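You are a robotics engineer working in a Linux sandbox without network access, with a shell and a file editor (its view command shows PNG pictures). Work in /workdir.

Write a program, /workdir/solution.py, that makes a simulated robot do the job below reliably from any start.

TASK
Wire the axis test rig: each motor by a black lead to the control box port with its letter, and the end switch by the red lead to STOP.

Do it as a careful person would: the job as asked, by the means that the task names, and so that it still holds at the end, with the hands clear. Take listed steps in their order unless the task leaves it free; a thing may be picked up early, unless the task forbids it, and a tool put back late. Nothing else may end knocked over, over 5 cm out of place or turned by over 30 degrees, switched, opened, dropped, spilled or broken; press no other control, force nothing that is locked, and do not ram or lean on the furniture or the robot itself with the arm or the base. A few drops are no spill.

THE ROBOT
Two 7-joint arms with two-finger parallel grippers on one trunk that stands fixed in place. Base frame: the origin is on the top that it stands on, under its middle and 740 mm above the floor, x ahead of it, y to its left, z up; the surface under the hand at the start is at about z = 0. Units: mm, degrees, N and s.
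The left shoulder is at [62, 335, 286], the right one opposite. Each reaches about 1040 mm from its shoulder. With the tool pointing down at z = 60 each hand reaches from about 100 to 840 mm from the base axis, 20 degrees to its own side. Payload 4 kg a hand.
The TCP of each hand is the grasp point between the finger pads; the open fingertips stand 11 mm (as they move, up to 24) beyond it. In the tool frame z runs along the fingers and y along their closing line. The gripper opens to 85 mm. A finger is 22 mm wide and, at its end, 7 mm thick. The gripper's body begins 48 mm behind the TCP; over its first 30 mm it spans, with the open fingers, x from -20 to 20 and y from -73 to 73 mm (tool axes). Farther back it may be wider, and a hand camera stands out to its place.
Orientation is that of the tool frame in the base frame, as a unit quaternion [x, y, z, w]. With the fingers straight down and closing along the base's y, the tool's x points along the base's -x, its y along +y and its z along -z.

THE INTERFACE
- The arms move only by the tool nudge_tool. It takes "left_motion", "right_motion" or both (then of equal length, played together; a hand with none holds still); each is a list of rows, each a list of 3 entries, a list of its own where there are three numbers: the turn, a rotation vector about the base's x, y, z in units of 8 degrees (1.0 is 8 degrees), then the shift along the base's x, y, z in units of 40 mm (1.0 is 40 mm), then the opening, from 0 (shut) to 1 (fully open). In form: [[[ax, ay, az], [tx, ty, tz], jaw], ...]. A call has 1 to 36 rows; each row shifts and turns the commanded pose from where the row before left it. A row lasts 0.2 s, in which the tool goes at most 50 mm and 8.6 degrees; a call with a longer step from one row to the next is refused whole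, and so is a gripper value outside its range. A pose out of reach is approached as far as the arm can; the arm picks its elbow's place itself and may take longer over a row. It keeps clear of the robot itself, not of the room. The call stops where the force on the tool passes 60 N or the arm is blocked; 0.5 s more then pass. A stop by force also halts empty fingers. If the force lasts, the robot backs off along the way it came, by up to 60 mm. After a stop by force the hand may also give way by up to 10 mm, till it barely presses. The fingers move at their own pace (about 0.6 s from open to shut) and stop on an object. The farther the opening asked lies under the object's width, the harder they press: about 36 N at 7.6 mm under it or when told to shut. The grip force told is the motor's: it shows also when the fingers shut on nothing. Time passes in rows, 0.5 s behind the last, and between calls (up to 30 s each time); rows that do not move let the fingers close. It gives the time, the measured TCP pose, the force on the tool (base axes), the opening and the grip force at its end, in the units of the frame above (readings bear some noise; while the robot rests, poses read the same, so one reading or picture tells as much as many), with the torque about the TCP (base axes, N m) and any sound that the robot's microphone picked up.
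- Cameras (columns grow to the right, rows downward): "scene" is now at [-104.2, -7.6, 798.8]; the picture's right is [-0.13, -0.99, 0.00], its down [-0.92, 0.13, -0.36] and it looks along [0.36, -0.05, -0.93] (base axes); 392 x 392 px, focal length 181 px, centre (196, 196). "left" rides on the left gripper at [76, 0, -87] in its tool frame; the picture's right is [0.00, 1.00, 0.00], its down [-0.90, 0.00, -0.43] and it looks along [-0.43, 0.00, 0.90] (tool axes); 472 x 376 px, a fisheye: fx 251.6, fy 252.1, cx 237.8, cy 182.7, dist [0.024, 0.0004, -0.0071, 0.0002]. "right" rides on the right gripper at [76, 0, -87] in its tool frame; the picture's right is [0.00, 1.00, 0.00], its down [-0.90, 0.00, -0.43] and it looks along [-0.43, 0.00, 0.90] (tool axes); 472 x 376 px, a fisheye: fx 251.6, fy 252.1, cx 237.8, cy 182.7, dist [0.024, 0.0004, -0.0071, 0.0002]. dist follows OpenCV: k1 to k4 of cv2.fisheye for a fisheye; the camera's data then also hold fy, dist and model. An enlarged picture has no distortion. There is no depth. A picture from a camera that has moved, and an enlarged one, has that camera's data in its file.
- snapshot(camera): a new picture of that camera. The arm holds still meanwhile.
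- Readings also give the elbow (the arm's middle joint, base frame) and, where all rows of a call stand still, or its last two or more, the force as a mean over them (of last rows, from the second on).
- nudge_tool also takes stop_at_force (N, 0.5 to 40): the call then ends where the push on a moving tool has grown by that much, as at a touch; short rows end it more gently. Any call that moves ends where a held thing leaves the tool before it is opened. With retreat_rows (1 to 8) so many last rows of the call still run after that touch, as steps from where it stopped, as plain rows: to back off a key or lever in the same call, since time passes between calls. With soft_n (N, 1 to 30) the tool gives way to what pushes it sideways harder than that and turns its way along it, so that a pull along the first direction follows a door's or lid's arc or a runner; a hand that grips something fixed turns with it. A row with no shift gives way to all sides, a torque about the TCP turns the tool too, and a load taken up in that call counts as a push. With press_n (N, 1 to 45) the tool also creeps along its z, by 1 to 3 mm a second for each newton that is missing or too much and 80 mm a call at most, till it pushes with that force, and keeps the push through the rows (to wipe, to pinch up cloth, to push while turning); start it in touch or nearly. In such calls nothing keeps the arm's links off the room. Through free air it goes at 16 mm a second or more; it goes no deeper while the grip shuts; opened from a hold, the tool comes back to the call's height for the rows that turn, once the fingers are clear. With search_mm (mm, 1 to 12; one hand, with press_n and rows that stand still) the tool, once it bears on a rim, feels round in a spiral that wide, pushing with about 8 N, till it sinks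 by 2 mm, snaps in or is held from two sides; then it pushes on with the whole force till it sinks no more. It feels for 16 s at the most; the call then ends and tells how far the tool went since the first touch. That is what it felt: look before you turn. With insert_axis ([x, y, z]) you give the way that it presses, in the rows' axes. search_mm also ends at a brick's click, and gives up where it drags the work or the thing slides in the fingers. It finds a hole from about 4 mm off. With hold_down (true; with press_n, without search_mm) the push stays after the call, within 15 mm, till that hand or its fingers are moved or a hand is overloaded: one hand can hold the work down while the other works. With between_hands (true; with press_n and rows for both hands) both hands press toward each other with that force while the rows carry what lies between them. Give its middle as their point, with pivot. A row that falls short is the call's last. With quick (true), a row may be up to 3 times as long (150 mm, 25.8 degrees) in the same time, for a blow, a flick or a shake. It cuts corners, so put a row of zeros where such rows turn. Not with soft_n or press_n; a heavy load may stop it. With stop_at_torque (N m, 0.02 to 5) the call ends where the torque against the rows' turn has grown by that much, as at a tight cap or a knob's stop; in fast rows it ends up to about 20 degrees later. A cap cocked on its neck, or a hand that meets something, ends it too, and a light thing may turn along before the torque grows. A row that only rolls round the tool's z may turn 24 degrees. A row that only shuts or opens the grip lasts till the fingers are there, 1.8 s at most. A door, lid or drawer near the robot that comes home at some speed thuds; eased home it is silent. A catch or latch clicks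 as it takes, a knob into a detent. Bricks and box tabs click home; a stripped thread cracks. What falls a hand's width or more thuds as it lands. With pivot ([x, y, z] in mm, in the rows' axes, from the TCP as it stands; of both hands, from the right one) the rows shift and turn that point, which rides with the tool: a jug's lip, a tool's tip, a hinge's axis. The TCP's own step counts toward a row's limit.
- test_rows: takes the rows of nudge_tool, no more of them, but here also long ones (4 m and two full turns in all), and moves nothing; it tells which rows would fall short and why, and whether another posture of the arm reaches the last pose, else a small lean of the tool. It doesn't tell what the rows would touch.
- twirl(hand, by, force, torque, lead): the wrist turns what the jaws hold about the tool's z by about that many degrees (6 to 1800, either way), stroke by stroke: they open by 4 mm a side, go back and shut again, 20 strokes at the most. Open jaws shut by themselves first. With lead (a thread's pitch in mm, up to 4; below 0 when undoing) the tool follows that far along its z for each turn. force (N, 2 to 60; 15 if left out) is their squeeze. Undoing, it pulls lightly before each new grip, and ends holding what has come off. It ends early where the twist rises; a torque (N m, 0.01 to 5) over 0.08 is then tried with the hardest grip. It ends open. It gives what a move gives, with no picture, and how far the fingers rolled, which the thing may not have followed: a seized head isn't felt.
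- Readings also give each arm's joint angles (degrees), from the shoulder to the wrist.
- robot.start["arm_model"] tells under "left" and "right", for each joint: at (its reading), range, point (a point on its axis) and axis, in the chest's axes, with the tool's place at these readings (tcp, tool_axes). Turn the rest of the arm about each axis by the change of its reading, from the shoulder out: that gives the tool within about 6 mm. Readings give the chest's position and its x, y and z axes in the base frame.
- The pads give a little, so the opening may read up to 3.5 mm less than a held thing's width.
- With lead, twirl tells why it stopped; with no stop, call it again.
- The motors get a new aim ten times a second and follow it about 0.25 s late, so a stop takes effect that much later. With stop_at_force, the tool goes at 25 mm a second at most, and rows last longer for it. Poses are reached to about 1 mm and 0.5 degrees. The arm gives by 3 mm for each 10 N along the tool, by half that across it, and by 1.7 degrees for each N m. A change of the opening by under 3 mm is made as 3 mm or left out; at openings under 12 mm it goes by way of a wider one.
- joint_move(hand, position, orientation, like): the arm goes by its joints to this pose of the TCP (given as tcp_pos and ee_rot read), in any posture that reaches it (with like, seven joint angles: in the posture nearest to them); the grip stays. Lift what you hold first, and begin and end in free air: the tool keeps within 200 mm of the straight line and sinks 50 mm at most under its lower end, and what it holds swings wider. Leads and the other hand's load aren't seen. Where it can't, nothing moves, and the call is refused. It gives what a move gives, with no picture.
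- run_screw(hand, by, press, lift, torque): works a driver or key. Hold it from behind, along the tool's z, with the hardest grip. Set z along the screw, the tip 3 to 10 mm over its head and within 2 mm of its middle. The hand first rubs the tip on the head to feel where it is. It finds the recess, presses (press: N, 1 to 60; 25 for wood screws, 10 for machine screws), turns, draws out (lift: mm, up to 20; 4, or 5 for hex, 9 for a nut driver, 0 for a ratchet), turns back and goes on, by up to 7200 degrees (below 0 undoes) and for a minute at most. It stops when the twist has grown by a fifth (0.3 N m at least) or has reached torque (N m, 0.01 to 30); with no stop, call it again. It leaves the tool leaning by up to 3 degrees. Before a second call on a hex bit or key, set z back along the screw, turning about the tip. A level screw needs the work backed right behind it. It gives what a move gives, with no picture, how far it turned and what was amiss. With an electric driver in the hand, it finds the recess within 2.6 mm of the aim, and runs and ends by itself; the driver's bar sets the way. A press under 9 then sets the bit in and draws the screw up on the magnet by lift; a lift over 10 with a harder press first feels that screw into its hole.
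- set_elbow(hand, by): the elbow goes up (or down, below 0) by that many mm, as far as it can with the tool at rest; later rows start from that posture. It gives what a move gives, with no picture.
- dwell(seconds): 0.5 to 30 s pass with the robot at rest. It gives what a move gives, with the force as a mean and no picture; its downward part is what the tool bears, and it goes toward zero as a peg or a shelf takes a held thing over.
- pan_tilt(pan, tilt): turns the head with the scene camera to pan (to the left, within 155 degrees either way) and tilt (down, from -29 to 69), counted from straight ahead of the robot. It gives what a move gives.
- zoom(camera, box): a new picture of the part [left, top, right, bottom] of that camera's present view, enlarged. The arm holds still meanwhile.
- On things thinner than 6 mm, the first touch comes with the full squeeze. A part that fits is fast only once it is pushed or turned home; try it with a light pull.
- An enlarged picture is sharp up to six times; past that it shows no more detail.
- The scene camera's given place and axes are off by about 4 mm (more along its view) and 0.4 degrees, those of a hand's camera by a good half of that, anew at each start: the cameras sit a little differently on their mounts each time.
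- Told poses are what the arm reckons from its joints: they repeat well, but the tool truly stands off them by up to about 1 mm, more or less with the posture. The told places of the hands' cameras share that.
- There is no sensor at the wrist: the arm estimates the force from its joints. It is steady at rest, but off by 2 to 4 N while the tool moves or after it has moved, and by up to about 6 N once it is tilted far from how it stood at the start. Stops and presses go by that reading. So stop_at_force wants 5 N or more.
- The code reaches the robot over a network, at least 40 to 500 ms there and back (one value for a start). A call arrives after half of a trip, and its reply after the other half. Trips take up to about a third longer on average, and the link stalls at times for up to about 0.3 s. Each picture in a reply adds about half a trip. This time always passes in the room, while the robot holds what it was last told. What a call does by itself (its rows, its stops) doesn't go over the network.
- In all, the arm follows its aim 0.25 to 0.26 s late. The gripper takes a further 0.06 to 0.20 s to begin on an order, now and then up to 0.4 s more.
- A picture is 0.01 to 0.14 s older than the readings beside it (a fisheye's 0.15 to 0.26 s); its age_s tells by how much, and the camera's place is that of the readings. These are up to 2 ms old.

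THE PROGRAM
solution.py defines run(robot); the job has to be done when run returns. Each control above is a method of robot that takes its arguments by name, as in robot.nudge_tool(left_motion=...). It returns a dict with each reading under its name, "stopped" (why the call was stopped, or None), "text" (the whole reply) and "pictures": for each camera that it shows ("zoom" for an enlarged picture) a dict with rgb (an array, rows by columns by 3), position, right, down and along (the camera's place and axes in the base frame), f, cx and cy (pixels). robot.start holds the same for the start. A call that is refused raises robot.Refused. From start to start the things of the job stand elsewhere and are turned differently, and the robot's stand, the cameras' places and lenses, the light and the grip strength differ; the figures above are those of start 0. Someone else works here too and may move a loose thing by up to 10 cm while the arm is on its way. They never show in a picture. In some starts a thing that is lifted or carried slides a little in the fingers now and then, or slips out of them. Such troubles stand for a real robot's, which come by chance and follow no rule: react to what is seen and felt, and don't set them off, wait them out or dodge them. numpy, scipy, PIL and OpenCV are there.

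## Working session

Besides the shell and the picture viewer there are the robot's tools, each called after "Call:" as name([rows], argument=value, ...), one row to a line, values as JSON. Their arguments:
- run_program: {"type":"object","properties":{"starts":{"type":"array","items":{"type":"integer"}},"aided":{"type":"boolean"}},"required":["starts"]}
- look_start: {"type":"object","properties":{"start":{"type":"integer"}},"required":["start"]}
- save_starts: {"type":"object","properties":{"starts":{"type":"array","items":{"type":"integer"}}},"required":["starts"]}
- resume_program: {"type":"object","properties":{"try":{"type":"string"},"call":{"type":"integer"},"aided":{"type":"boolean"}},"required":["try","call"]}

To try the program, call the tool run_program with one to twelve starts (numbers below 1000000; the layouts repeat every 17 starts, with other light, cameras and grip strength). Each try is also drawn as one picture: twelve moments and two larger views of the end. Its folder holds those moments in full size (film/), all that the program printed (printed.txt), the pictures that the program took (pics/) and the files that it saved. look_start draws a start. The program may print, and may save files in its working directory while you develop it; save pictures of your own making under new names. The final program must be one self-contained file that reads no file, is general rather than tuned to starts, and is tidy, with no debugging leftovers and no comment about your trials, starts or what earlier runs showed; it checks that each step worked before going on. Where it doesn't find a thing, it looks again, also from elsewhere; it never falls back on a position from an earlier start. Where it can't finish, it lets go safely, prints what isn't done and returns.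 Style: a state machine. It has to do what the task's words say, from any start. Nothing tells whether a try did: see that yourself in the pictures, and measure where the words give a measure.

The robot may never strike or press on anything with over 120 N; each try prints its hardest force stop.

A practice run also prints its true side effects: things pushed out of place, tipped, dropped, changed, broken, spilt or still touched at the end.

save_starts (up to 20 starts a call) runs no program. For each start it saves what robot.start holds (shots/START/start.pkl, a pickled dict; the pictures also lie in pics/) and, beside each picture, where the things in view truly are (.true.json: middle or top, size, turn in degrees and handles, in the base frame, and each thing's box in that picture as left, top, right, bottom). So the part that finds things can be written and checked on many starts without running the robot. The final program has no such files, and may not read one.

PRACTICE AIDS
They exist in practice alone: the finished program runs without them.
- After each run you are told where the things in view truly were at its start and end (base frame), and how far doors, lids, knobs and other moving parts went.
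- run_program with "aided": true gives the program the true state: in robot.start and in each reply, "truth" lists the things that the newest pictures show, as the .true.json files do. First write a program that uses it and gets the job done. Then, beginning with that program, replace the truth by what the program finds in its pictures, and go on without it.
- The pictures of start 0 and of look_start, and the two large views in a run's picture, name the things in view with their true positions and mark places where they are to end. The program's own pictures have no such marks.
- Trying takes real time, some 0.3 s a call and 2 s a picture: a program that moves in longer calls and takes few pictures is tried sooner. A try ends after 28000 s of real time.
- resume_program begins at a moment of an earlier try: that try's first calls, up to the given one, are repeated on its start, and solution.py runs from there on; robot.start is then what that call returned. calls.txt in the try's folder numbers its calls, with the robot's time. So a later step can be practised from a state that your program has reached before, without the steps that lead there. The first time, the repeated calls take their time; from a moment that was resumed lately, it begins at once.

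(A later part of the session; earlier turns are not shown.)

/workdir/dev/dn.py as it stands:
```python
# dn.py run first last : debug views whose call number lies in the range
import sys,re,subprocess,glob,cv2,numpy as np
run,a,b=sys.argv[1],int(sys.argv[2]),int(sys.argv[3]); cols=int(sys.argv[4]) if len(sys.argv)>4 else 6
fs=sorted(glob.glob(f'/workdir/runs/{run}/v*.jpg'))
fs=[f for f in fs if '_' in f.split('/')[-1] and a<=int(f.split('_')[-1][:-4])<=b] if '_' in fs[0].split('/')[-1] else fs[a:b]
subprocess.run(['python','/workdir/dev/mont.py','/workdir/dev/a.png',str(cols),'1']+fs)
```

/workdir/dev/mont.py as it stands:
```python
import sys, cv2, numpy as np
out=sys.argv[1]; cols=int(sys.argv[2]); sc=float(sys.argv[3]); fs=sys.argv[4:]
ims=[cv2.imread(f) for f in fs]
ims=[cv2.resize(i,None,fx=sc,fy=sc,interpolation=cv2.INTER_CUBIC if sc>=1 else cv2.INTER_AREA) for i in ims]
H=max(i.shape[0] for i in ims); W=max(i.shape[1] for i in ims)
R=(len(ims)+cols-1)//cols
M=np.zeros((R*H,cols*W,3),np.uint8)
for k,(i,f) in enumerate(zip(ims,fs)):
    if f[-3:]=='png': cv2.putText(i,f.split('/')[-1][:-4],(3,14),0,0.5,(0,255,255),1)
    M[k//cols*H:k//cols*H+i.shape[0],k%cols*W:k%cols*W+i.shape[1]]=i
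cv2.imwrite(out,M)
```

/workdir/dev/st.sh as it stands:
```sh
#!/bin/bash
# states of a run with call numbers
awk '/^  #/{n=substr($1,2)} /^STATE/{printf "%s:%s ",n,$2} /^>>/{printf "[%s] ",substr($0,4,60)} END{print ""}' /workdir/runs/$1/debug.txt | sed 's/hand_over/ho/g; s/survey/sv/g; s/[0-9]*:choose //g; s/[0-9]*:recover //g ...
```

View /workdir/dev/a.png

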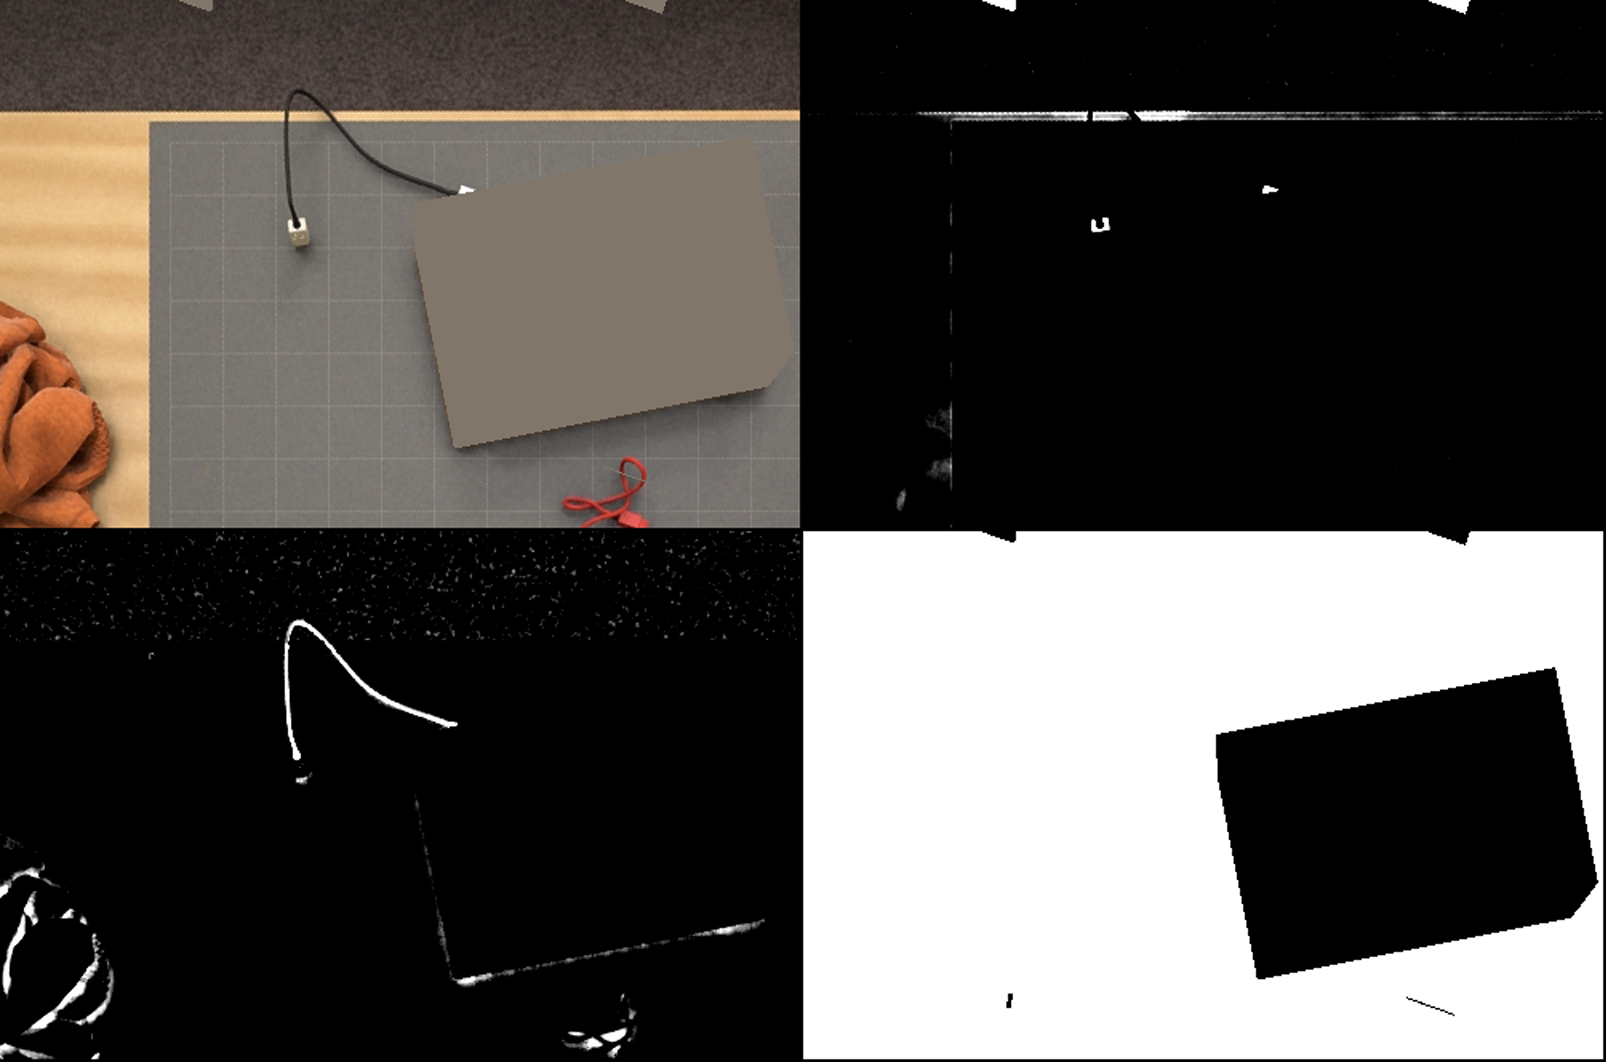

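```bash
cd /workdir; python dev/dn.py 028_start26 402 600 6; awk '/^  #402 /,/^  #540 /' runs/028_start26/debug.txt | grep -v -E "zoom|test |dwell" | cut -c1-200
```

```text
  #402 nudge l {'stop_at_force': 6} t788.0 p[479.6, -191.6, 279.6] F[0.6, -0.4, -1.5] w28.0 q[52, 64, 8, 5, -7, 112, -79] 
STATE survey
  #403 joint l  t792.7 p[379.9, 500.3, 340.3] F[0.0, -1.0, -0.8] w28.0 q[-21, 7, 8, 93, -1, 80, -105] 
  #404 nudge l  t793.9 p[380.1, 500.2, 340.1] F[-0.1, -0.1, -1.6] w85.1 q[-21, 7, 8, 93, -1, 80, -106] 
BOX (array([-0.7, -1.3]), np.float64(0.6832970829042118))
TARGET [-90.  67.  56.] [(np.float64(0.0), array([ 440.9, -410.1,  290. ])), (np.float64(-0.4143913364830907), array([ 459.1, -432.8,  290. ])), (np.float64(-0.7798302150326009), array([ 150.2, -161.3
STATE choose
PLUGS [([-41.0, -270.0], 1.0), ([-0.0, -263.0], 0.98), ([319.0, -512.0], 0.47)]
PICK left [ -41.  -270.5    5.5] 1.3372225870737953 False
STATE measure
  #413 joint l  t811.5 p[-44.2, -250.0, 280.1] F[-0.1, 0.8, -1.4] w85.1 q[69, 54, -85, 72, 67, 89, 119] 
  #414 nudge l  t813.0 p[-46.0, -249.3, 93.9] F[0.2, 0.0, 0.2] w85.1 q[68, 67, -76, 88, 81, 73, 105] 
  #417 nudge l  t815.6 p[-95.0, -337.1, 153.6] F[0.5, 0.7, -1.1] w85.1 q[82, 68, -76, 60, 77, 82, 121] 
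  #420 nudge l  t818.1 p[-44.7, -249.6, 94.1] F[0.7, 0.1, -0.6] w85.1 q[68, 67, -76, 88, 81, 73, 106] 
FIT lying 0.958904109589041 [   0.    -0.     1.    -1.    -0.2   -0.     0.2   -1.    -0.   -39.9 -278.1    5.5]
STATE pick_up
  #422 nudge l  t819.6 p[-44.8, -249.1, 94.0] F[0.2, -0.8, -1.0] w85.1 q[68, 67, -76, 88, 81, 73, 106] 
FIT again 0.9726027397260274 [-0.1  0.1  0. ]
  #426 nudge l  t822.3 p[-44.8, -248.9, 94.1] F[0.5, -0.4, -0.2] w24.9 q[68, 67, -76, 89, 81, 73, 105] 
  #427 nudge l {'stop_at_force': 9} t825.0 p[-43.5, -260.2, 43.0] F[0.2, 0.7, 0.0] w24.9 q[69, 72, -72, 88, 86, 70, 104] 
  #428 nudge l {'stop_at_force': 9} t826.4 p[-41.6, -265.6, 26.9] F[-0.6, -0.2, 0.1] w24.9 q[69, 73, -71, 87, 87, 68, 104] 
  #429 nudge l  t827.6 p[-42.1, -265.7, 27.2] F[-0.4, 0.2, -0.7] w16.0 q[70, 73, -71, 87, 86, 69, 105] 
  #430 nudge l {'stop_at_force': 9} t843.5 p[-44.6, -247.9, 410.5] F[-0.5, 0.5, -1.1] w16.0 q[77, 46, -85, 50, 64, 104, 132] 
STATE lay_down
>> lay_down: there is no place that the left arm can get to
STATE recover
STATE lay_down
>> lay_down: there is no place that the left arm can get to
STATE recover
STATE lay_down
  #431 joint l  t848.3 p[429.9, 200.2, 411.0] F[-0.5, 0.3, -0.8] w16.0 q[11, 11, -11, 75, 2, 94, 114] 
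  #433 nudge l {'stop_at_force': 6} t849.2 p[429.9, 199.8, 410.8] F[-0.5, 0.1, -0.6] w16.0 q[11, 11, -11, 75, 2, 94, 114] 
  #434 nudge l {'stop_at_force': 9} t875.2 p[397.3, 117.4, 52.3] F[0.3, -1.1, -1.0] w16.0 q[34, 33, -9, 125, 52, 21, 80] 
  #435 nudge l {'stop_at_force': 7} t876.8 p[397.2, 117.6, 28.7] F[0.0, 0.8, 1.7] w16.0 q[38, 36, -3, 126, 57, 16, 74] 
  #436 nudge l  t877.8 p[397.2, 117.5, 28.5] F[0.2, -0.2, -0.5] w28.0 q[38, 36, -4, 126, 57, 16, 74] 
  #438 nudge l {'stop_at_force': 9} t880.8 p[382.9, 115.0, 86.1] F[0.8, -0.8, -0.8] w27.7 q[32, 28, -15, 125, 46, 27, 84] 
  #440 nudge l {'stop_at_force': 6} t888.6 p[382.3, 115.2, 266.2] F[1.9, -0.3, -1.9] w28.0 q[17, 9, -30, 108, 20, 57, 114] 
  #441 nudge l {'stop_at_force': 6} t889.8 p[383.1, 115.6, 281.3] F[0.7, -0.1, -1.2] w28.0 q[17, 8, -30, 106, 19, 60, 116] 
STATE survey
  #443 nudge l  t893.5 p[379.7, 499.1, 339.5] F[0.2, -0.7, -1.9] w27.7 q[-22, 7, 8, 94, -1, 80, 119] 
  #444 nudge l  t895.8 p[379.7, 499.1, 339.5] F[0.1, -0.6, -1.9] w85.1 q[-22, 7, 8, 94, -1, 80, 119] 
BOX (array([-0.7, -1.3]), np.float64(0.6832970829042118))
TARGET [-90.  67.  56.] [(np.float64(0.0), array([ 440.9, -410.1,  290. ])), (np.float64(-0.4144133078750898), array([ 459.1, -432.8,  290. ])), (np.float64(-0.6584320689001635), array([ 150.2, -161.3
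STATE choose
PLUGS [([210.0, 67.0], 1.0), ([402.0, 120.0], 0.88), ([319.0, -512.0], 0.48)]
PICK left [209.5  67.    5.5] 0.8747221487559895 True
STATE measure
  #454 nudge l  t908.0 p[198.3, 57.0, 95.4] F[0.1, -0.8, -1.1] w85.1 q[36, 25, -34, 128, 26, 33, 50] 
  #457 nudge l  t911.1 p[297.5, 57.2, 115.1] F[-0.6, -1.6, -0.5] w85.1 q[22, 28, -36, 117, 25, 42, 66] 
  #460 nudge l  t913.5 p[197.3, 57.6, 94.7] F[-0.3, -0.3, -0.3] w85.1 q[37, 25, -34, 129, 27, 33, 49] 
FIT lying 0.958904109589041 [  0.   -0.    1.   -0.6   0.8   0.   -0.8  -0.6   0.  202.6  60.8   5.6]
STATE pick_up
  #462 nudge l  t915.2 p[199.9, 57.4, 95.1] F[0.2, -0.4, -0.5] w85.1 q[35, 26, -35, 128, 26, 33, 50] 
FIT again 0.9873417721518988 [ 0. -0.  0.]
  #466 nudge l  t917.7 p[199.8, 57.4, 94.9] F[0.5, -0.3, -0.5] w24.9 q[35, 26, -35, 128, 26, 33, 50] 
  #467 nudge l {'stop_at_force': 9} t920.3 p[199.0, 57.2, 43.7] F[-0.9, 0.4, -1.6] w24.9 q[44, 33, -25, 131, 35, 23, 42] 
  #468 nudge l {'stop_at_force': 9} t921.7 p[199.5, 58.2, 24.7] F[-0.5, -0.2, 0.0] w24.9 q[48, 35, -20, 132, 39, 18, 39] 
  #469 nudge l  t922.7 p[199.5, 58.1, 24.7] F[0.1, -0.8, -0.6] w16.0 q[48, 35, -20, 132, 39, 18, 39] 
  #470 nudge l {'stop_at_force': 9} t938.7 p[198.5, 57.0, 409.9] F[0.8, -0.6, -1.9] w16.0 q[18, 0, -45, 88, 0, 92, 78] 
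STATE present
  #472 nudge l {'stop_at_force': 9} t942.9 p[266.0, 8.2, 422.5] F[0.9, 1.5, -1.4] w16.0 q[24, -13, -40, 103, 13, 58, 140] 
STATE size_up
  #476 nudge l {'stop_at_force': 9} t949.9 p[266.3, 137.9, 422.8] F[0.4, 0.3, -1.0] w16.0 q[40, -28, -9, 114, 8, 61, 159] 
  #479 nudge l {'stop_at_force': 9} t956.9 p[265.9, 7.5, 422.5] F[1.6, 0.0, -1.2] w16.0 q[35, -11, -32, 103, 18, 59, 136] 
HANG 222.0 true [array([  11.6,    0. , -236.4]), array([  12.6,  -89. , -330.4]), array([ -59.4, -136. , -342.4])]
STATE hand_over
  #480 nudge r  t958.1 p[379.9, -500.2, 340.0] F[-0.3, -0.4, 0.7] w38.4 q[-14, 7, 16, 93, -2, 80, -60] 
  #481 joint r  t966.0 p[344.5, -36.7, 462.1] F[0.1, 0.7, -0.6] w38.4 q[-10, 52, -86, 58, -2, 106, 82] 
FIT held ('right', 'left') [65. 80. 78.] [ 1.5 -0.4  1.1] [ 0.7  2.6 -0.5]
COVERED 7.352308896478186 -0.04436831110385779
  #485 nudge r {'stop_at_force': 9} t975.1 p[313.1, -19.8, 436.5] F[-0.4, -1.7, 1.1] w38.4 q[-12, 54, -87, 68, -3, 98, 82] 
  #486 nudge r {'stop_at_force': 9} t976.4 p[301.9, -12.5, 427.3] F[2.4, -0.8, 1.3] w38.4 q[-12, 54, -87, 72, -3, 95, 83] 
  #487 nudge r  t977.6 p[302.2, -12.6, 428.1] F[1.0, -4.0, 2.1] w16.0 q[-12, 54, -87, 71, -3, 95, 82] 
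  #488 nudge l  t978.8 p[265.5, 8.8, 421.4] F[0.7, 5.4, -2.8] w27.7 q[35, -11, -33, 104, 18, 60, 136] 
  #490 nudge l {'stop_at_force': 9} t981.3 p[231.6, 26.5, 444.3] F[2.7, 0.5, 0.4] w27.7 q[35, -17, -33, 102, 14, 65, 138] 
FIT held ('right', 'left') [67. 74. 73.] [0.1 0.5 1. ] [-1.4  0.2  0.1]
  #494 nudge l  t988.7 p[231.9, 26.4, 444.0] F[2.9, 0.4, 0.5] w27.7 q[35, -17, -33, 102, 14, 65, 138] 
  #496 nudge l {'stop_at_force': 9} t991.8 p[201.3, 43.5, 493.5] F[1.9, 0.5, -0.2] w27.7 q[37, -20, -33, 94, 12, 76, 139] 
  #498 nudge l  t996.8 p[379.4, 499.9, 340.2] F[-0.7, -0.3, -0.8] w27.7 q[-4, 7, 28, 93, -3, 80, 77] 
  #499 nudge l  t998.2 p[379.8, 499.7, 340.4] F[-0.5, 0.0, -0.6] w84.8 q[-4, 7, 28, 93, -3, 80, 77] 
STATE carry
  #508 nudge r {'stop_at_force': 9} t1032.8 p[328.2, -270.2, 121.6] F[-0.3, -0.6, 0.9] w16.0 q[-38, 35, -73, 130, 46, 51, 54] 
DROP [ 447.5 -418.3  232. ]
STATE aim_plug
FIT held ('right',) [74. 64. 47.] [ 0. -0.  0.] [ 0.1  0.1 -0. ]
SLOTSCORE 0.7699639
STATE sweep
  #512 nudge r {'stop_at_force': 9} t1037.7 p[339.1, -288.6, 120.4] F[0.8, 0.2, 1.7] w16.0 q[-42, 37, -73, 129, 47, 52, 56] 
  #513 nudge r {'stop_at_force': 5} t1041.5 p[319.5, -250.6, 101.1] F[0.0, -0.4, -0.4] w16.0 q[-32, 36, -68, 132, 50, 46, 46] 
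  #514 nudge r {'stop_at_force': 9} t1043.7 p[328.4, -269.4, 121.8] F[-1.7, 0.1, 0.0] w16.0 q[-39, 35, -73, 130, 46, 50, 53] 
STATE aim_plug
FIT held ('right',) [77. 67. 65.] [-0.  0. -0.] [ 0.2 -0.1 -0.1]
SLOTSCORE 0.91855705
SLOT [-0.  -0.2 -0. ]
STATE insert
  #518 nudge r {'stop_at_force': 9} t1048.6 p[328.5, -270.0, 102.8] F[-0.7, -1.1, 0.9] w16.0 q[-35, 37, -69, 132, 50, 47, 50] 
START [  0.1  -0.6 -11.5] [-0.2 -0.   0.1]
  #520 nudge r {'stop_at_force': 6} t1051.1 p[329.2, -269.2, 96.5] F[0.8, -0.8, 1.1] w16.0 q[-34, 37, -67, 132, 52, 46, 48] ['stopped in row 3 (right hand): the force on the tool changed by as muc']
TOUCH [ 0.4  0.6 -5.3]
  #521 nudge r {'press_n': 12} t1053.6 p[329.5, -269.6, 96.5] F[-2.1, -1.9, 12.7] w16.0 q[-35, 38, -68, 132, 51, 47, 49] 
PUSH 12 {} [-0.1  0.7 -5.3] False
  #522 nudge r {'press_n': 18} t1056.2 p[329.2, -269.6, 94.1] F[-0.8, -2.2, 18.5] w16.0 q[-34, 38, -67, 132, 52, 46, 48] 
PUSH 18 {} [ 0.1  0.5 -2.9] False
  #523 nudge r {'press_n': 25} t1058.8 p[329.3, -269.4, 90.3] F[-1.5, -2.7, 26.6] w16.0 q[-34, 38, -66, 132, 53, 45, 48] ['heard: snap']
PUSH 25 {} [0.2 0.7 0.9] True
  #524 nudge r  t1059.7 p[329.2, -269.4, 90.3] F[2.0, 0.2, 2.6] w16.0 q[-34, 38, -66, 133, 53, 45, 48] 
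STATE release
  #525 nudge r  t1060.9 p[328.1, -269.4, 90.1] F[-0.3, -0.9, 1.0] w28.0 q[-34, 38, -66, 133, 53, 45, 48] 
  #526 nudge r {'stop_at_force': 7} t1065.5 p[299.6, -213.6, 134.2] F[1.4, -2.2, -2.4] w27.7 q[-28, 32, -74, 130, 41, 50, 45] 
  #528 nudge r {'stop_at_force': 6} t1072.1 p[299.3, -213.4, 281.5] F[-0.1, -0.8, 0.2] w28.0 q[-52, 26, -104, 113, 25, 76, 58] 
STATE survey
  #529 joint r  t1077.7 p[379.9, -500.1, 340.0] F[0.3, 0.6, -0.5] w28.0 q[-27, 7, 1, 93, 0, 80, 73] 
  #530 nudge r  t1078.8 p[380.0, -500.2, 340.0] F[0.3, 0.6, -0.3] w85.1 q[-27, 7, 1, 93, 0, 80, 73] 
BOX (array([-0.7, -1.3]), np.float64(0.6832970829042118))
TARGET [107.9 -19.   68. ] [(0, None)]
STATE choose
PLUGS [([319.0, -512.0], 0.46)]
STATE search
```

View /workdir/dev/a.png

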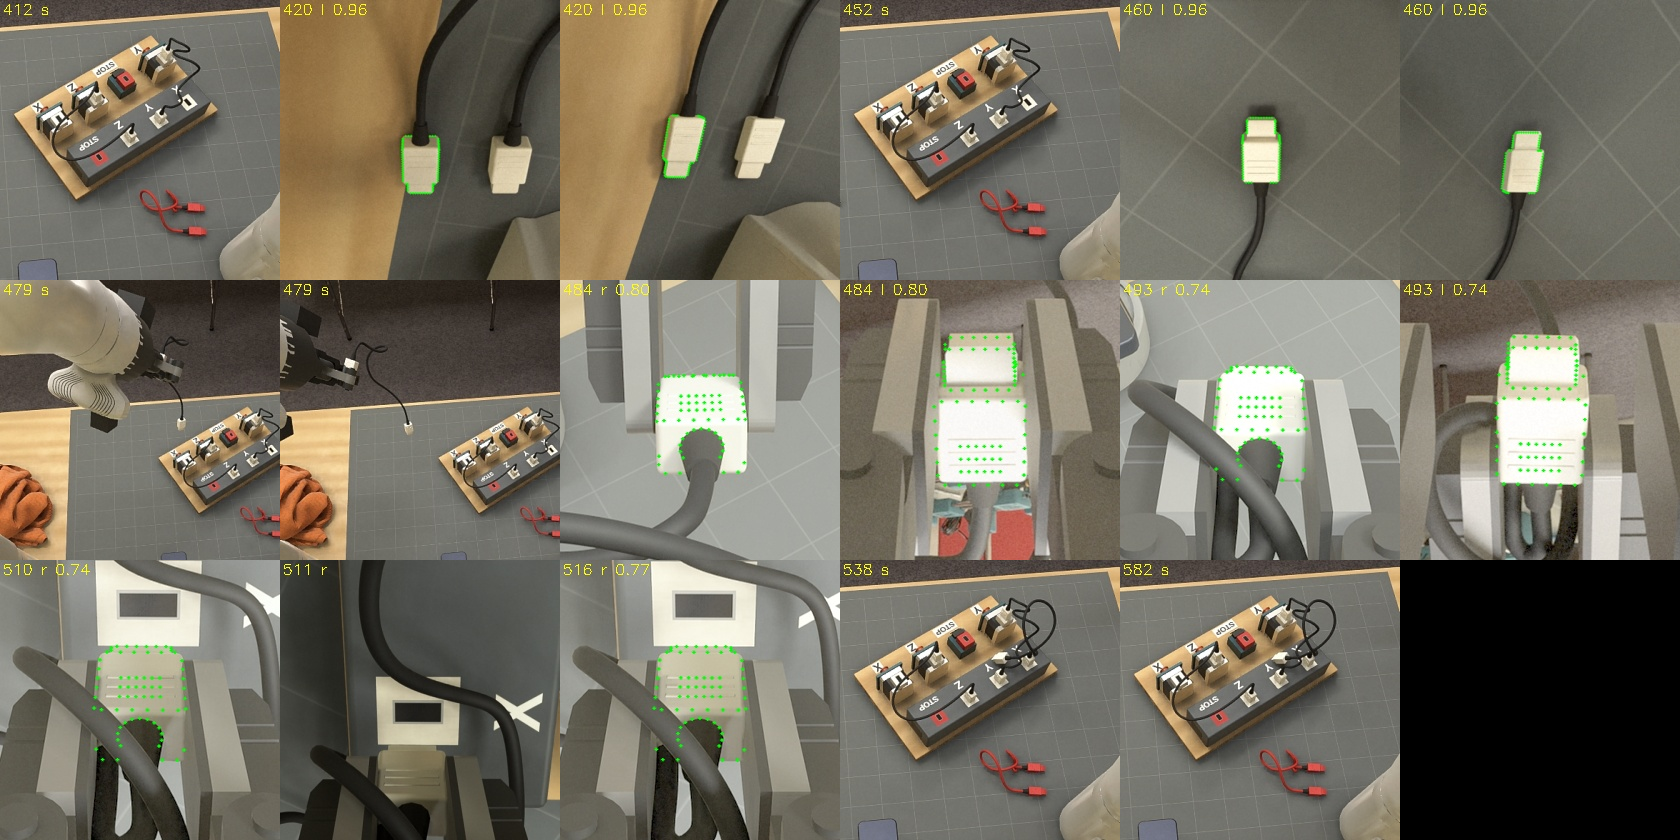

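```bash
cd /workdir/runs; for d in 028_*; do echo $d $(stat -c %y $d/solution.py | cut -c12-19) $(stat -c %y $d/v000* | cut -c12-19) $(stat -c %y $d/debug.txt | cut -c12-19) $(stat -c %y $d/film.png | cut -c12-19) $(ls -la $d/log.pkl 2>/dev/null | awk '{print int($5/1e6)"MB"}') $(tail -1 $d/printed.txt); done; df -h /workdir | tail -1; du -sh /workdir/runs
```

```text
028_start17 01:22:30 01:24:02 02:02:38 00:00:00 141MB cpu 290.1 calls 800
028_start18 01:22:30 01:23:36 02:24:25 00:00:00 157MB cpu 227.4 calls 1080
028_start19 01:22:57 01:24:01 02:20:32 00:00:00 141MB cpu 227.7 calls 981
028_start20 01:22:59 01:24:27 02:10:33 00:00:00 125MB cpu 223.0 calls 817
028_start21 01:22:44 01:24:17 02:13:00 00:00:00 126MB cpu 202.9 calls 876
028_start22 01:22:43 01:24:04 02:08:02 00:00:00 120MB cpu 205.0 calls 758
028_start24 01:22:30 01:23:57 02:51:03 00:00:00 221MB cpu 329.5 calls 1523
028_start26 01:22:58 01:24:01 01:59:18 00:00:00 129MB cpu 159.8 calls 749
028_start27 01:22:44 01:24:00 02:28:48 00:00:00 157MB cpu 241.7 calls 1090
028_start29 01:22:59 01:24:17 02:00:44 00:00:00 118MB cpu 196.7 calls 756
028_start30 01:22:44 01:23:55 01:52:36 00:00:00 insert: the plug does not go in
028_start33 01:22:30 01:23:42 02:10:18 00:00:00 137MB cpu 211.6 calls 889
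/dev/vda        252G   11G   71G  14% /
9.1G	/workdir/runs
```

```bash
cd /workdir; for s in 18 19 20 21 22 24 27 29 33; do echo == $s; dev/st.sh 028_start$s | sed -E 's/[0-9]+:(sv|me|pu|pr|size_up|ho|carry|aim|in) //g'; done; grep -H -E "^(HANG|PINCH|PULLED)" runs/028_*/debug.txt | sed 's/runs.028_start//; s/.debug.txt//' | cut -c1-110 | grep -v "^\S* \[\[" | head -90
```

```text
== 18
:find_rig [pu: the left arm did not arrive (stopped in row 2 (left] 161:rel 233:rel 308:sweep 320:rel 390:rel 422:lay_down [lay_down: there is no place that the left arm can get to] 422:lay_down [lay_down: there is no place that the left arm can get to] 422:lay_down 512:rel 578:rel 629:trail 631:pinch 642:pull 648:pinch 659:pull 665:pinch 676:pull 686:pinch 697:pull 708:lay_down [pu: the fingers came down on something] 789:trail 791:pinch 802:pull 818:lay_down 908:rel 978:rel 992:find_rig 1035:look_over 1042:inspect [All leads are wired.] [cpu 227.4 calls 1080] 
== 19
:find_rig 126:rel 194:rel 236:trail 238:pinch 249:pull 266:lay_down 353:rel 420:rel 467:lay_down [lay_down: there is no place that the left arm can get to] 467:lay_down [lay_down: there is no place that the left arm can get to] 467:lay_down 558:rel 629:rel 709:rel [ho: the plug has slid too far in the fingers] 758:lay_down [pu: the left arm did not arrive (stopped in row 4 (left] [ho: no way for the right arm: it found no way there; ] 841:lay_down 915:rel 944:inspect [All leads are wired.] [cpu 227.7 calls 981] 
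== 20
:find_rig 128:rel 197:rel 288:rel 356:rel [ho: the plug is not to be made out in the fingers] 411:lay_down 500:rel [ho: the plug is not to be made out in the fingers] 546:lay_down 619:rel 698:rel 765:rel 779:inspect [All leads are wired.] [cpu 223.0 calls 817] 
== 21
:find_rig 131:rel 200:rel 285:rel 355:rel 397:trail 399:pinch 410:pull 416:pinch 427:pull 433:pinch 444:pull 450:pinch 461:pull 476:lay_down 567:rel 582:search 673:rel 758:rel 826:rel 840:inspect [All leads are wired.] [cpu 202.9 calls 876] 
== 22
:find_rig 127:rel 188:sweep 194:sweep 206:rel 288:rel 356:rel 438:rel 548:rel 630:rel 691:sweep 697:sweep 708:rel 723:inspect [All leads are wired.] [cpu 205.0 calls 758] 
== 24
:find_rig 85:trail 87:pinch 98:pull 114:lay_down 204:rel 275:rel 358:rel 427:rel 476:trail 478:pinch 489:pull 495:pinch 506:pull 512:pinch 523:pull 529:pinch 541:pull 556:lay_down 594:lay_down 682:rel 751:rel 833:rel 894:sweep [aim: the plug is not to be made out in the fingers] 900:lay_down [me: the plug is not where it was seen] 941:search [pu: the fingers came down on something] 1010:search [pu: the fingers closed to 0.0 mm, not on the plug alone] 1082:search [me: the plug's outline is unclear] 1141:search [me: the plug's outline is unclear] 1198:search [me: no way for the left arm: it found no way there; not] 1244:search 1298:lay_down [ho: the plug is not to be made out in the fingers] 1362:lay_down 1436:rel [rel: the right hand is caught in a cord] 1489:inspect [All leads are wired.] [cpu 329.5 calls 1523] 
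== 27
:find_rig 124:rel 193:rel 282:rel 352:rel [in: the plug does not go in] 469:lay_down 516:trail 518:pinch 529:pull 539:pinch 550:pull 566:lay_down 614:trail 616:pinch 627:pull 643:lay_down 731:rel 802:rel 886:rel 947:sweep 953:sweep 968:rel 1005:find_rig 1047:look_over 1054:inspect [All leads are wired.] [cpu 241.7 calls 1090] 
== 29
:find_rig 130:rel 197:rel 280:rel 353:rel 435:rel 496:sweep 502:sweep 517:rel [pu: the left arm did not arrive (stopped in row 5 (left] 633:rel 704:rel 718:inspect [All leads are wired.] [cpu 196.7 calls 756] 
== 33
:find_rig 126:rel 194:rel 278:rel 349:rel 431:rel 497:rel 538:trail 540:pinch 551:pull 567:lay_down [ho: the plug is not to be made out in the fingers] 627:lay_down 716:rel 785:rel 800:find_rig 844:look_over 851:inspect [All leads are wired.] [cpu 211.6 calls 889] 
17:HANG 228.0 true [array([  18.2,   16.4, -257.6])]
17:HANG 282.0 true [array([  -5.4,    6.9, -265.3]), array([   2.6,  -82.1, -343.3]), array([  85.6,  -59.1, -
17:HANG 294.0 true [array([  -0.3,    4.1, -267.1])]
18:HANG 284.0 true [array([  11.8,    4. , -275.3])]
18:HANG 284.0 true [array([ -12. ,   -4.7, -263.6])]
18:HANG 252.0 true [array([  61.7,   76.9, -343.7]), array([   4.7,  -15.1, -246.7]), array([  38.7,  132.9, -
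18:HANG 64.0 true [array([ 28.4,  27. , -69.4])]
18:PINCH 3 1.007936150641862 [471.7 -98.2  24.4] 0.0
18:PINCH 2 0.45737315144777513 [521.  -60.4  26.4] 0.0
18:PINCH 21 0.9299232583764188 [479.1 -84.2  24.3] 1.5
18:PULLED 97.0803844705516 97.0803844705516
18:PINCH 3 1.322960162137803 [419.4 -17.2  24.2] 0.0
18:HANG 138.0 true [array([ -99.2,  -12.1, -331.3]), array([ -35.2,   27.9, -105.3])]
18:PINCH 21 1.354626453692422 [401.4 -69.5  28.4] 3.3
18:PULLED 296.4658162088381 296.4658162088381
18:HANG 236.0 true [array([ -39.2,   36.2, -171.4])]
19:HANG 294.0 true [array([ -12.6,  -38.5, -254.9])]
19:HANG 118.0 true [array([-31.4,  50. , -87.8])]
19:PINCH 0 1.9170583055279893 [462.3 132.7  24.4] 10.9
19:PULLED 343.4166951780162 inf
19:HANG 306.0 true [array([ -45.4,   27.6, -235.2])]
19:HANG 312.0 true [array([ -22.4,   15.1, -260.6])]
19:HANG 234.0 true [array([ -50.6, -133.6, -343.1]), array([  77.4,  -32.6, -331.1]), array([ -30.6,  -77.6, -
20:HANG 258.0 true [array([  17.4,   11. , -262.3])]
20:HANG 268.0 true [array([   7.7,    4.6, -263.2])]
20:HANG 248.0 true [array([   7.4,   -9.3, -247. ])]
20:HANG 220.0 true [array([  -5.2,   -9. , -202.6])]
20:HANG 216.0 true [array([ -12.4,   15.5, -196.7])]
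21:HANG 290.0 true [array([ -11.5,    9.7, -262.2])]
21:HANG 268.0 true [array([  15.3,   11.7, -269.2])]
21:HANG 46.0 true [array([ 20.8,  21.6, -56.3])]
21:PINCH 0 2.088814624858947 [ 315.1 -175.3   23.4] 0.0
21:PINCH 0 1.765668761360879 [ 431.8 -204.    23.3] 0.0
21:PINCH 0 2.526217967059009 [ 397.  -275.8   23.5] 0.0
21:PINCH 21 1.5917804016456167 [ 360.8 -152.4   27.3] 3.6
21:PULLED 157.8268354354463 157.8268354354463
21:HANG 214.0 true [array([ -33.8,   20.8, -172.1])]
21:HANG 284.0 true [array([ -12.6,   15.3, -258.1])]
22:HANG 306.0 true [array([ -12.6,   -2.8, -275.1])]
22:HANG 308.0 true [array([ -14.8,   -0.1, -277.1])]
22:HANG 272.0 true [array([  21.3,   -3.4, -278.7])]
22:HANG 302.0 true [array([ -11.8,    4. , -274.2])]
24:HANG 114.0 true [array([-29. ,  23. , -96.7])]
24:PINCH 0 2.426432319853525 [370.1 -51.5  24.4] 10.8
24:PULLED 371.1275977618877 371.1275977618877
24:HANG 228.0 true [array([ -13.1,    7.2, -214.9])]
24:HANG 304.0 true [array([ -11.3,    0.1, -274.7])]
24:HANG 0 true [array([ 24.7,   7.9, -49.7])]
24:PINCH 0 1.998546422215202 [347.9 -34.8  23.9] 0.0
24:PINCH 0 2.009818510366015 [417.8 -67.5  23.8] 0.0
24:PINCH 0 2.378782887759651 [383.8 -96.9  23.9] 0.0
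24:PINCH 3 1.7620339370045022 [385.4 -29.6  24.5] 3.2
24:PULLED 160.9484913079405 160.9484913079405
24:HANG 224.0 true [array([   2.5,  -14.3, -209.4])]
24:HANG 248.0 true [array([  -0.9,    4.3, -235.6])]
26:HANG 286.0 true [array([   3.9,   -2.1, -265.9])]
26:HANG 240.0 true [array([ -40.4,   20.4, -173.6]), array([ -26.4,  -65.6, -330.6]), array([ -99.4, -111.6, -
26:HANG 222.0 true [array([  11.6,    0. , -236.4]), array([  12.6,  -89. , -330.4]), array([ -59.4, -136. , -
27:HANG 266.0 true [array([  10.6,   13.2, -257.7])]
27:HANG 304.0 true [array([  -9.9,    0.4, -276.6])]
27:HANG 192 true [array([   5. ,   -1.6, -198.8])]
27:HANG 160.0 true [array([  17.1,   -9.6, -160.5])]
27:PINCH 3 2.659140388795019 [428. 391.  28.] 3.1
27:PULLED 196.10893879250122 196.10893879250122
27:PINCH 3 2.9739918987118874 [285.3 514.   29.5] 2.5
27:PULLED 576.4610621767536 inf
27:HANG 162.0 true [array([   1.9,   -3.1, -149.3])]
27:PINCH 3 2.607273155764895 [412.7  70.2  24.3] 18.5
27:PULLED 359.0707929005386 359.0707929005386
27:HANG 298.0 true [array([ -47.4,  -20.4, -241.2])]
27:HANG 292.0 true [array([ -13.2,    9.5, -266.3])]
29:HANG 266.0 true [array([   8.2,   12.1, -258.1])]
29:HANG 280.0 true [array([  -2.6,    9.4, -262.8])]
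29:HANG 300.0 true [array([ -17. ,  -28.2, -255.1])]
29:HANG 262.0 true [array([   8.6,    9.3, -263.7])]
30:HANG 282.0 true [array([  13.7,   -3.8, -280.2])]
30:HANG 190.0 true [array([  15.3,    0.5, -195.7])]
30:HANG 282.0 true [array([ -18.5,    8.4, -242.9])]
30:HANG 234.0 true [array([   6.2,   -5.7, -215.9])]
33:HANG 274.0 true [array([   0.3,    9. , -259.1])]
33:HANG 308.0 true [array([ -12.3,    0.3, -277.5])]
33:HANG 266.0 true [array([   9.3,   11.5, -261.7])]
33:HANG 156.0 true [array([ -28.1,   14.1, -119.4])]
33:PINCH 0 2.519252586800632 [378.6 -39.5  24.1] 16.4
33:PULLED 369.41852153989515 369.41852153989515
33:HANG 248.0 true [array([   7.5,   -8.6, -266.1])]
33:HANG 308.0 true [array([ -46.5,   13.6, -250.5])]
```

```bash
cd /workdir; python dev/dn.py 028_start24 880 1450 7; awk '/^  #885 /,/^  #1489 /' runs/028_start24/debug.txt | grep -E "^(>>|PLUGS|PICK|FIT|SNAG|SLOT|COV|PUSH)" | cut -c1-170
```

```text
FIT held ('left',) [64. 48. 48.] [-0.1  0.  -0. ] [-0.1 -0.1  0.1]
SLOTSCORE 0.43077764
FIT held ('left',) [16. 12. 26.] [-9.3  0.5 -6.6] [ -0.4 -34.5  -4.3]
>> aim_plug: the plug is not to be made out in the fingers
PLUGS [([372.0, -95.0], 0.48)]
PICK left [371.5 -95.    5.5] 0.6623616349246101 True
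>> measure: the plug is not where it was seen
PLUGS [([372.0, -95.0], 0.48)]
PLUGS [([298.0, -8.0], 0.62), ([290.0, -35.0], 0.53), ([307.0, -20.0], 0.52), ([294.0, -58.0], 0.51)]
PICK right [298.   -8.    5.5] -0.3851253477970422 False
FIT lying 0.9726027397260274 [  0.   -0.    1.    0.5   0.9   0.   -0.9   0.5   0.  289.2  -3.6   6.4]
FIT again 0.9142857142857143 [ 0.3 -0.4 -0. ]
>> pick_up: the fingers came down on something
PLUGS []
PLUGS [([308.0, 6.0], 0.62)]
PICK right [308.5   5.5   5.5] -1.1136455794236528 False
FIT lying 0.9722222222222222 [  0.1  -0.2   1.    0.9   0.5  -0.   -0.5   0.8   0.2 303.1  12.6   9.2]
FIT again 0.9014084507042254 [-1.2 -0.4  0.1]
>> pick_up: the fingers closed to 0.0 mm, not on the plug alone
PLUGS []
PLUGS [([310.0, 16.0], 0.67), ([307.0, -71.0], 0.58), ([295.0, -50.0], 0.58)]
PICK right [307.  -71.    5.5] 0.033926584377215574 True
FIT lying 0.22972972972972974 [ -0.3  -0.9  -0.3  -0.1   0.4  -0.9   1.   -0.2  -0.2 319.6 -70.4   7.4]
>> measure: the plug's outline is unclear
PLUGS []
PLUGS [([308.0, -72.0], 0.76), ([310.0, 14.0], 0.67), ([294.0, -50.0], 0.46)]
PICK left [308.5 -72.5   5.5] -0.17386569891901152 True
FIT lying 0.17391304347826086 [ -0.7  -0.3   0.7  -0.1  -0.8  -0.5   0.7  -0.4   0.5 311.9 -74.4  16.8]
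>> measure: the plug's outline is unclear
PLUGS []
PLUGS [([310.0, 14.0], 0.69), ([298.0, -58.0], 0.46)]
PICK left [310.   14.5   5.5] -1.2096918518272275 False
>> measure: no way for the left arm: it found no way there; nothing moved
PLUGS []
PLUGS [([310.0, 14.0], 0.7)]
PICK right [310.   14.5   5.5] -0.3503738531651288 False
FIT lying 0.8873239436619719 [  0.   -0.1   1.    0.8   0.5   0.   -0.5   0.8   0.1 306.4  22.    8.2]
FIT again 0.9104477611940298 [-0.2 -0.   0. ]
PLUGS [([396.0, -2.0], 0.7), ([340.0, -56.0], 0.47)]
PICK left [395.5  -2.    5.5] 0.45568751434997995 True
FIT lying 0.9714285714285714 [ -0.2  -0.2   1.    1.   -0.2   0.1   0.2   1.    0.2 397.8   7.4   9.5]
FIT again 0.972972972972973 [ 0.3 -0.2  0. ]
FIT held ('right', 'left') [60. 73. 71.] [-0.2  0.1  0.7] [ 0.4 -2.5  0.3]
COVERED 7.26816175836811 0.04430724861885508
FIT held ('right', 'left') [38. 51. 49.] [ 1.1 -0.5  1.6] [ 2.   2.3 -0.8]
>> hand_over: the plug is not to be made out in the fingers
PLUGS [([397.0, -78.0], 0.62)]
PICK left [397.  -78.5   5.5] 0.5288043551036632 True
FIT lying 0.9848484848484849 [ -0.7  -0.7  -0.1  -0.4   0.5  -0.8   0.6  -0.5  -0.6 397.8 -80.6   8.4]
FIT again 0.9753086419753086 [-0.3  0.3  0. ]
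FIT held ('right', 'left') [59. 70. 68.] [-0.4  0.4 -0.3] [ 0.2 -3.1  0.3]
COVERED 10.826893980299069 0.343754591353678
FIT held ('right', 'left') [69. 79. 77.] [0.4 0.1 0.7] [-0.3  2.6  0.5]
FIT held ('right',) [76. 69. 67.] [ 0.   0.1 -0. ] [ 0.2  0.3 -0. ]
SLOTSCORE 0.9853956
SLOT [-0.6 -0.1 -0. ]
PUSH 12 {} [ 0.1  0.6 -2.9] False
PUSH 18 {} [-0.4  0.4  1.1] True
SNAG [ 3.1 -0.8 -1.6]
SNAG [ 2.5 -1.  -0.5]
SNAG [ 3.3 -0.9 -0.8]
SNAG [ 3.2 -1.4 -0.7]
SNAG [ 3.5 -1.4 -1.6]
SNAG [ 4.4 -0.1 -2.6]
>> release: the right hand is caught in a cord
SNAG [ 2.5 -1.6 -2.6]
```

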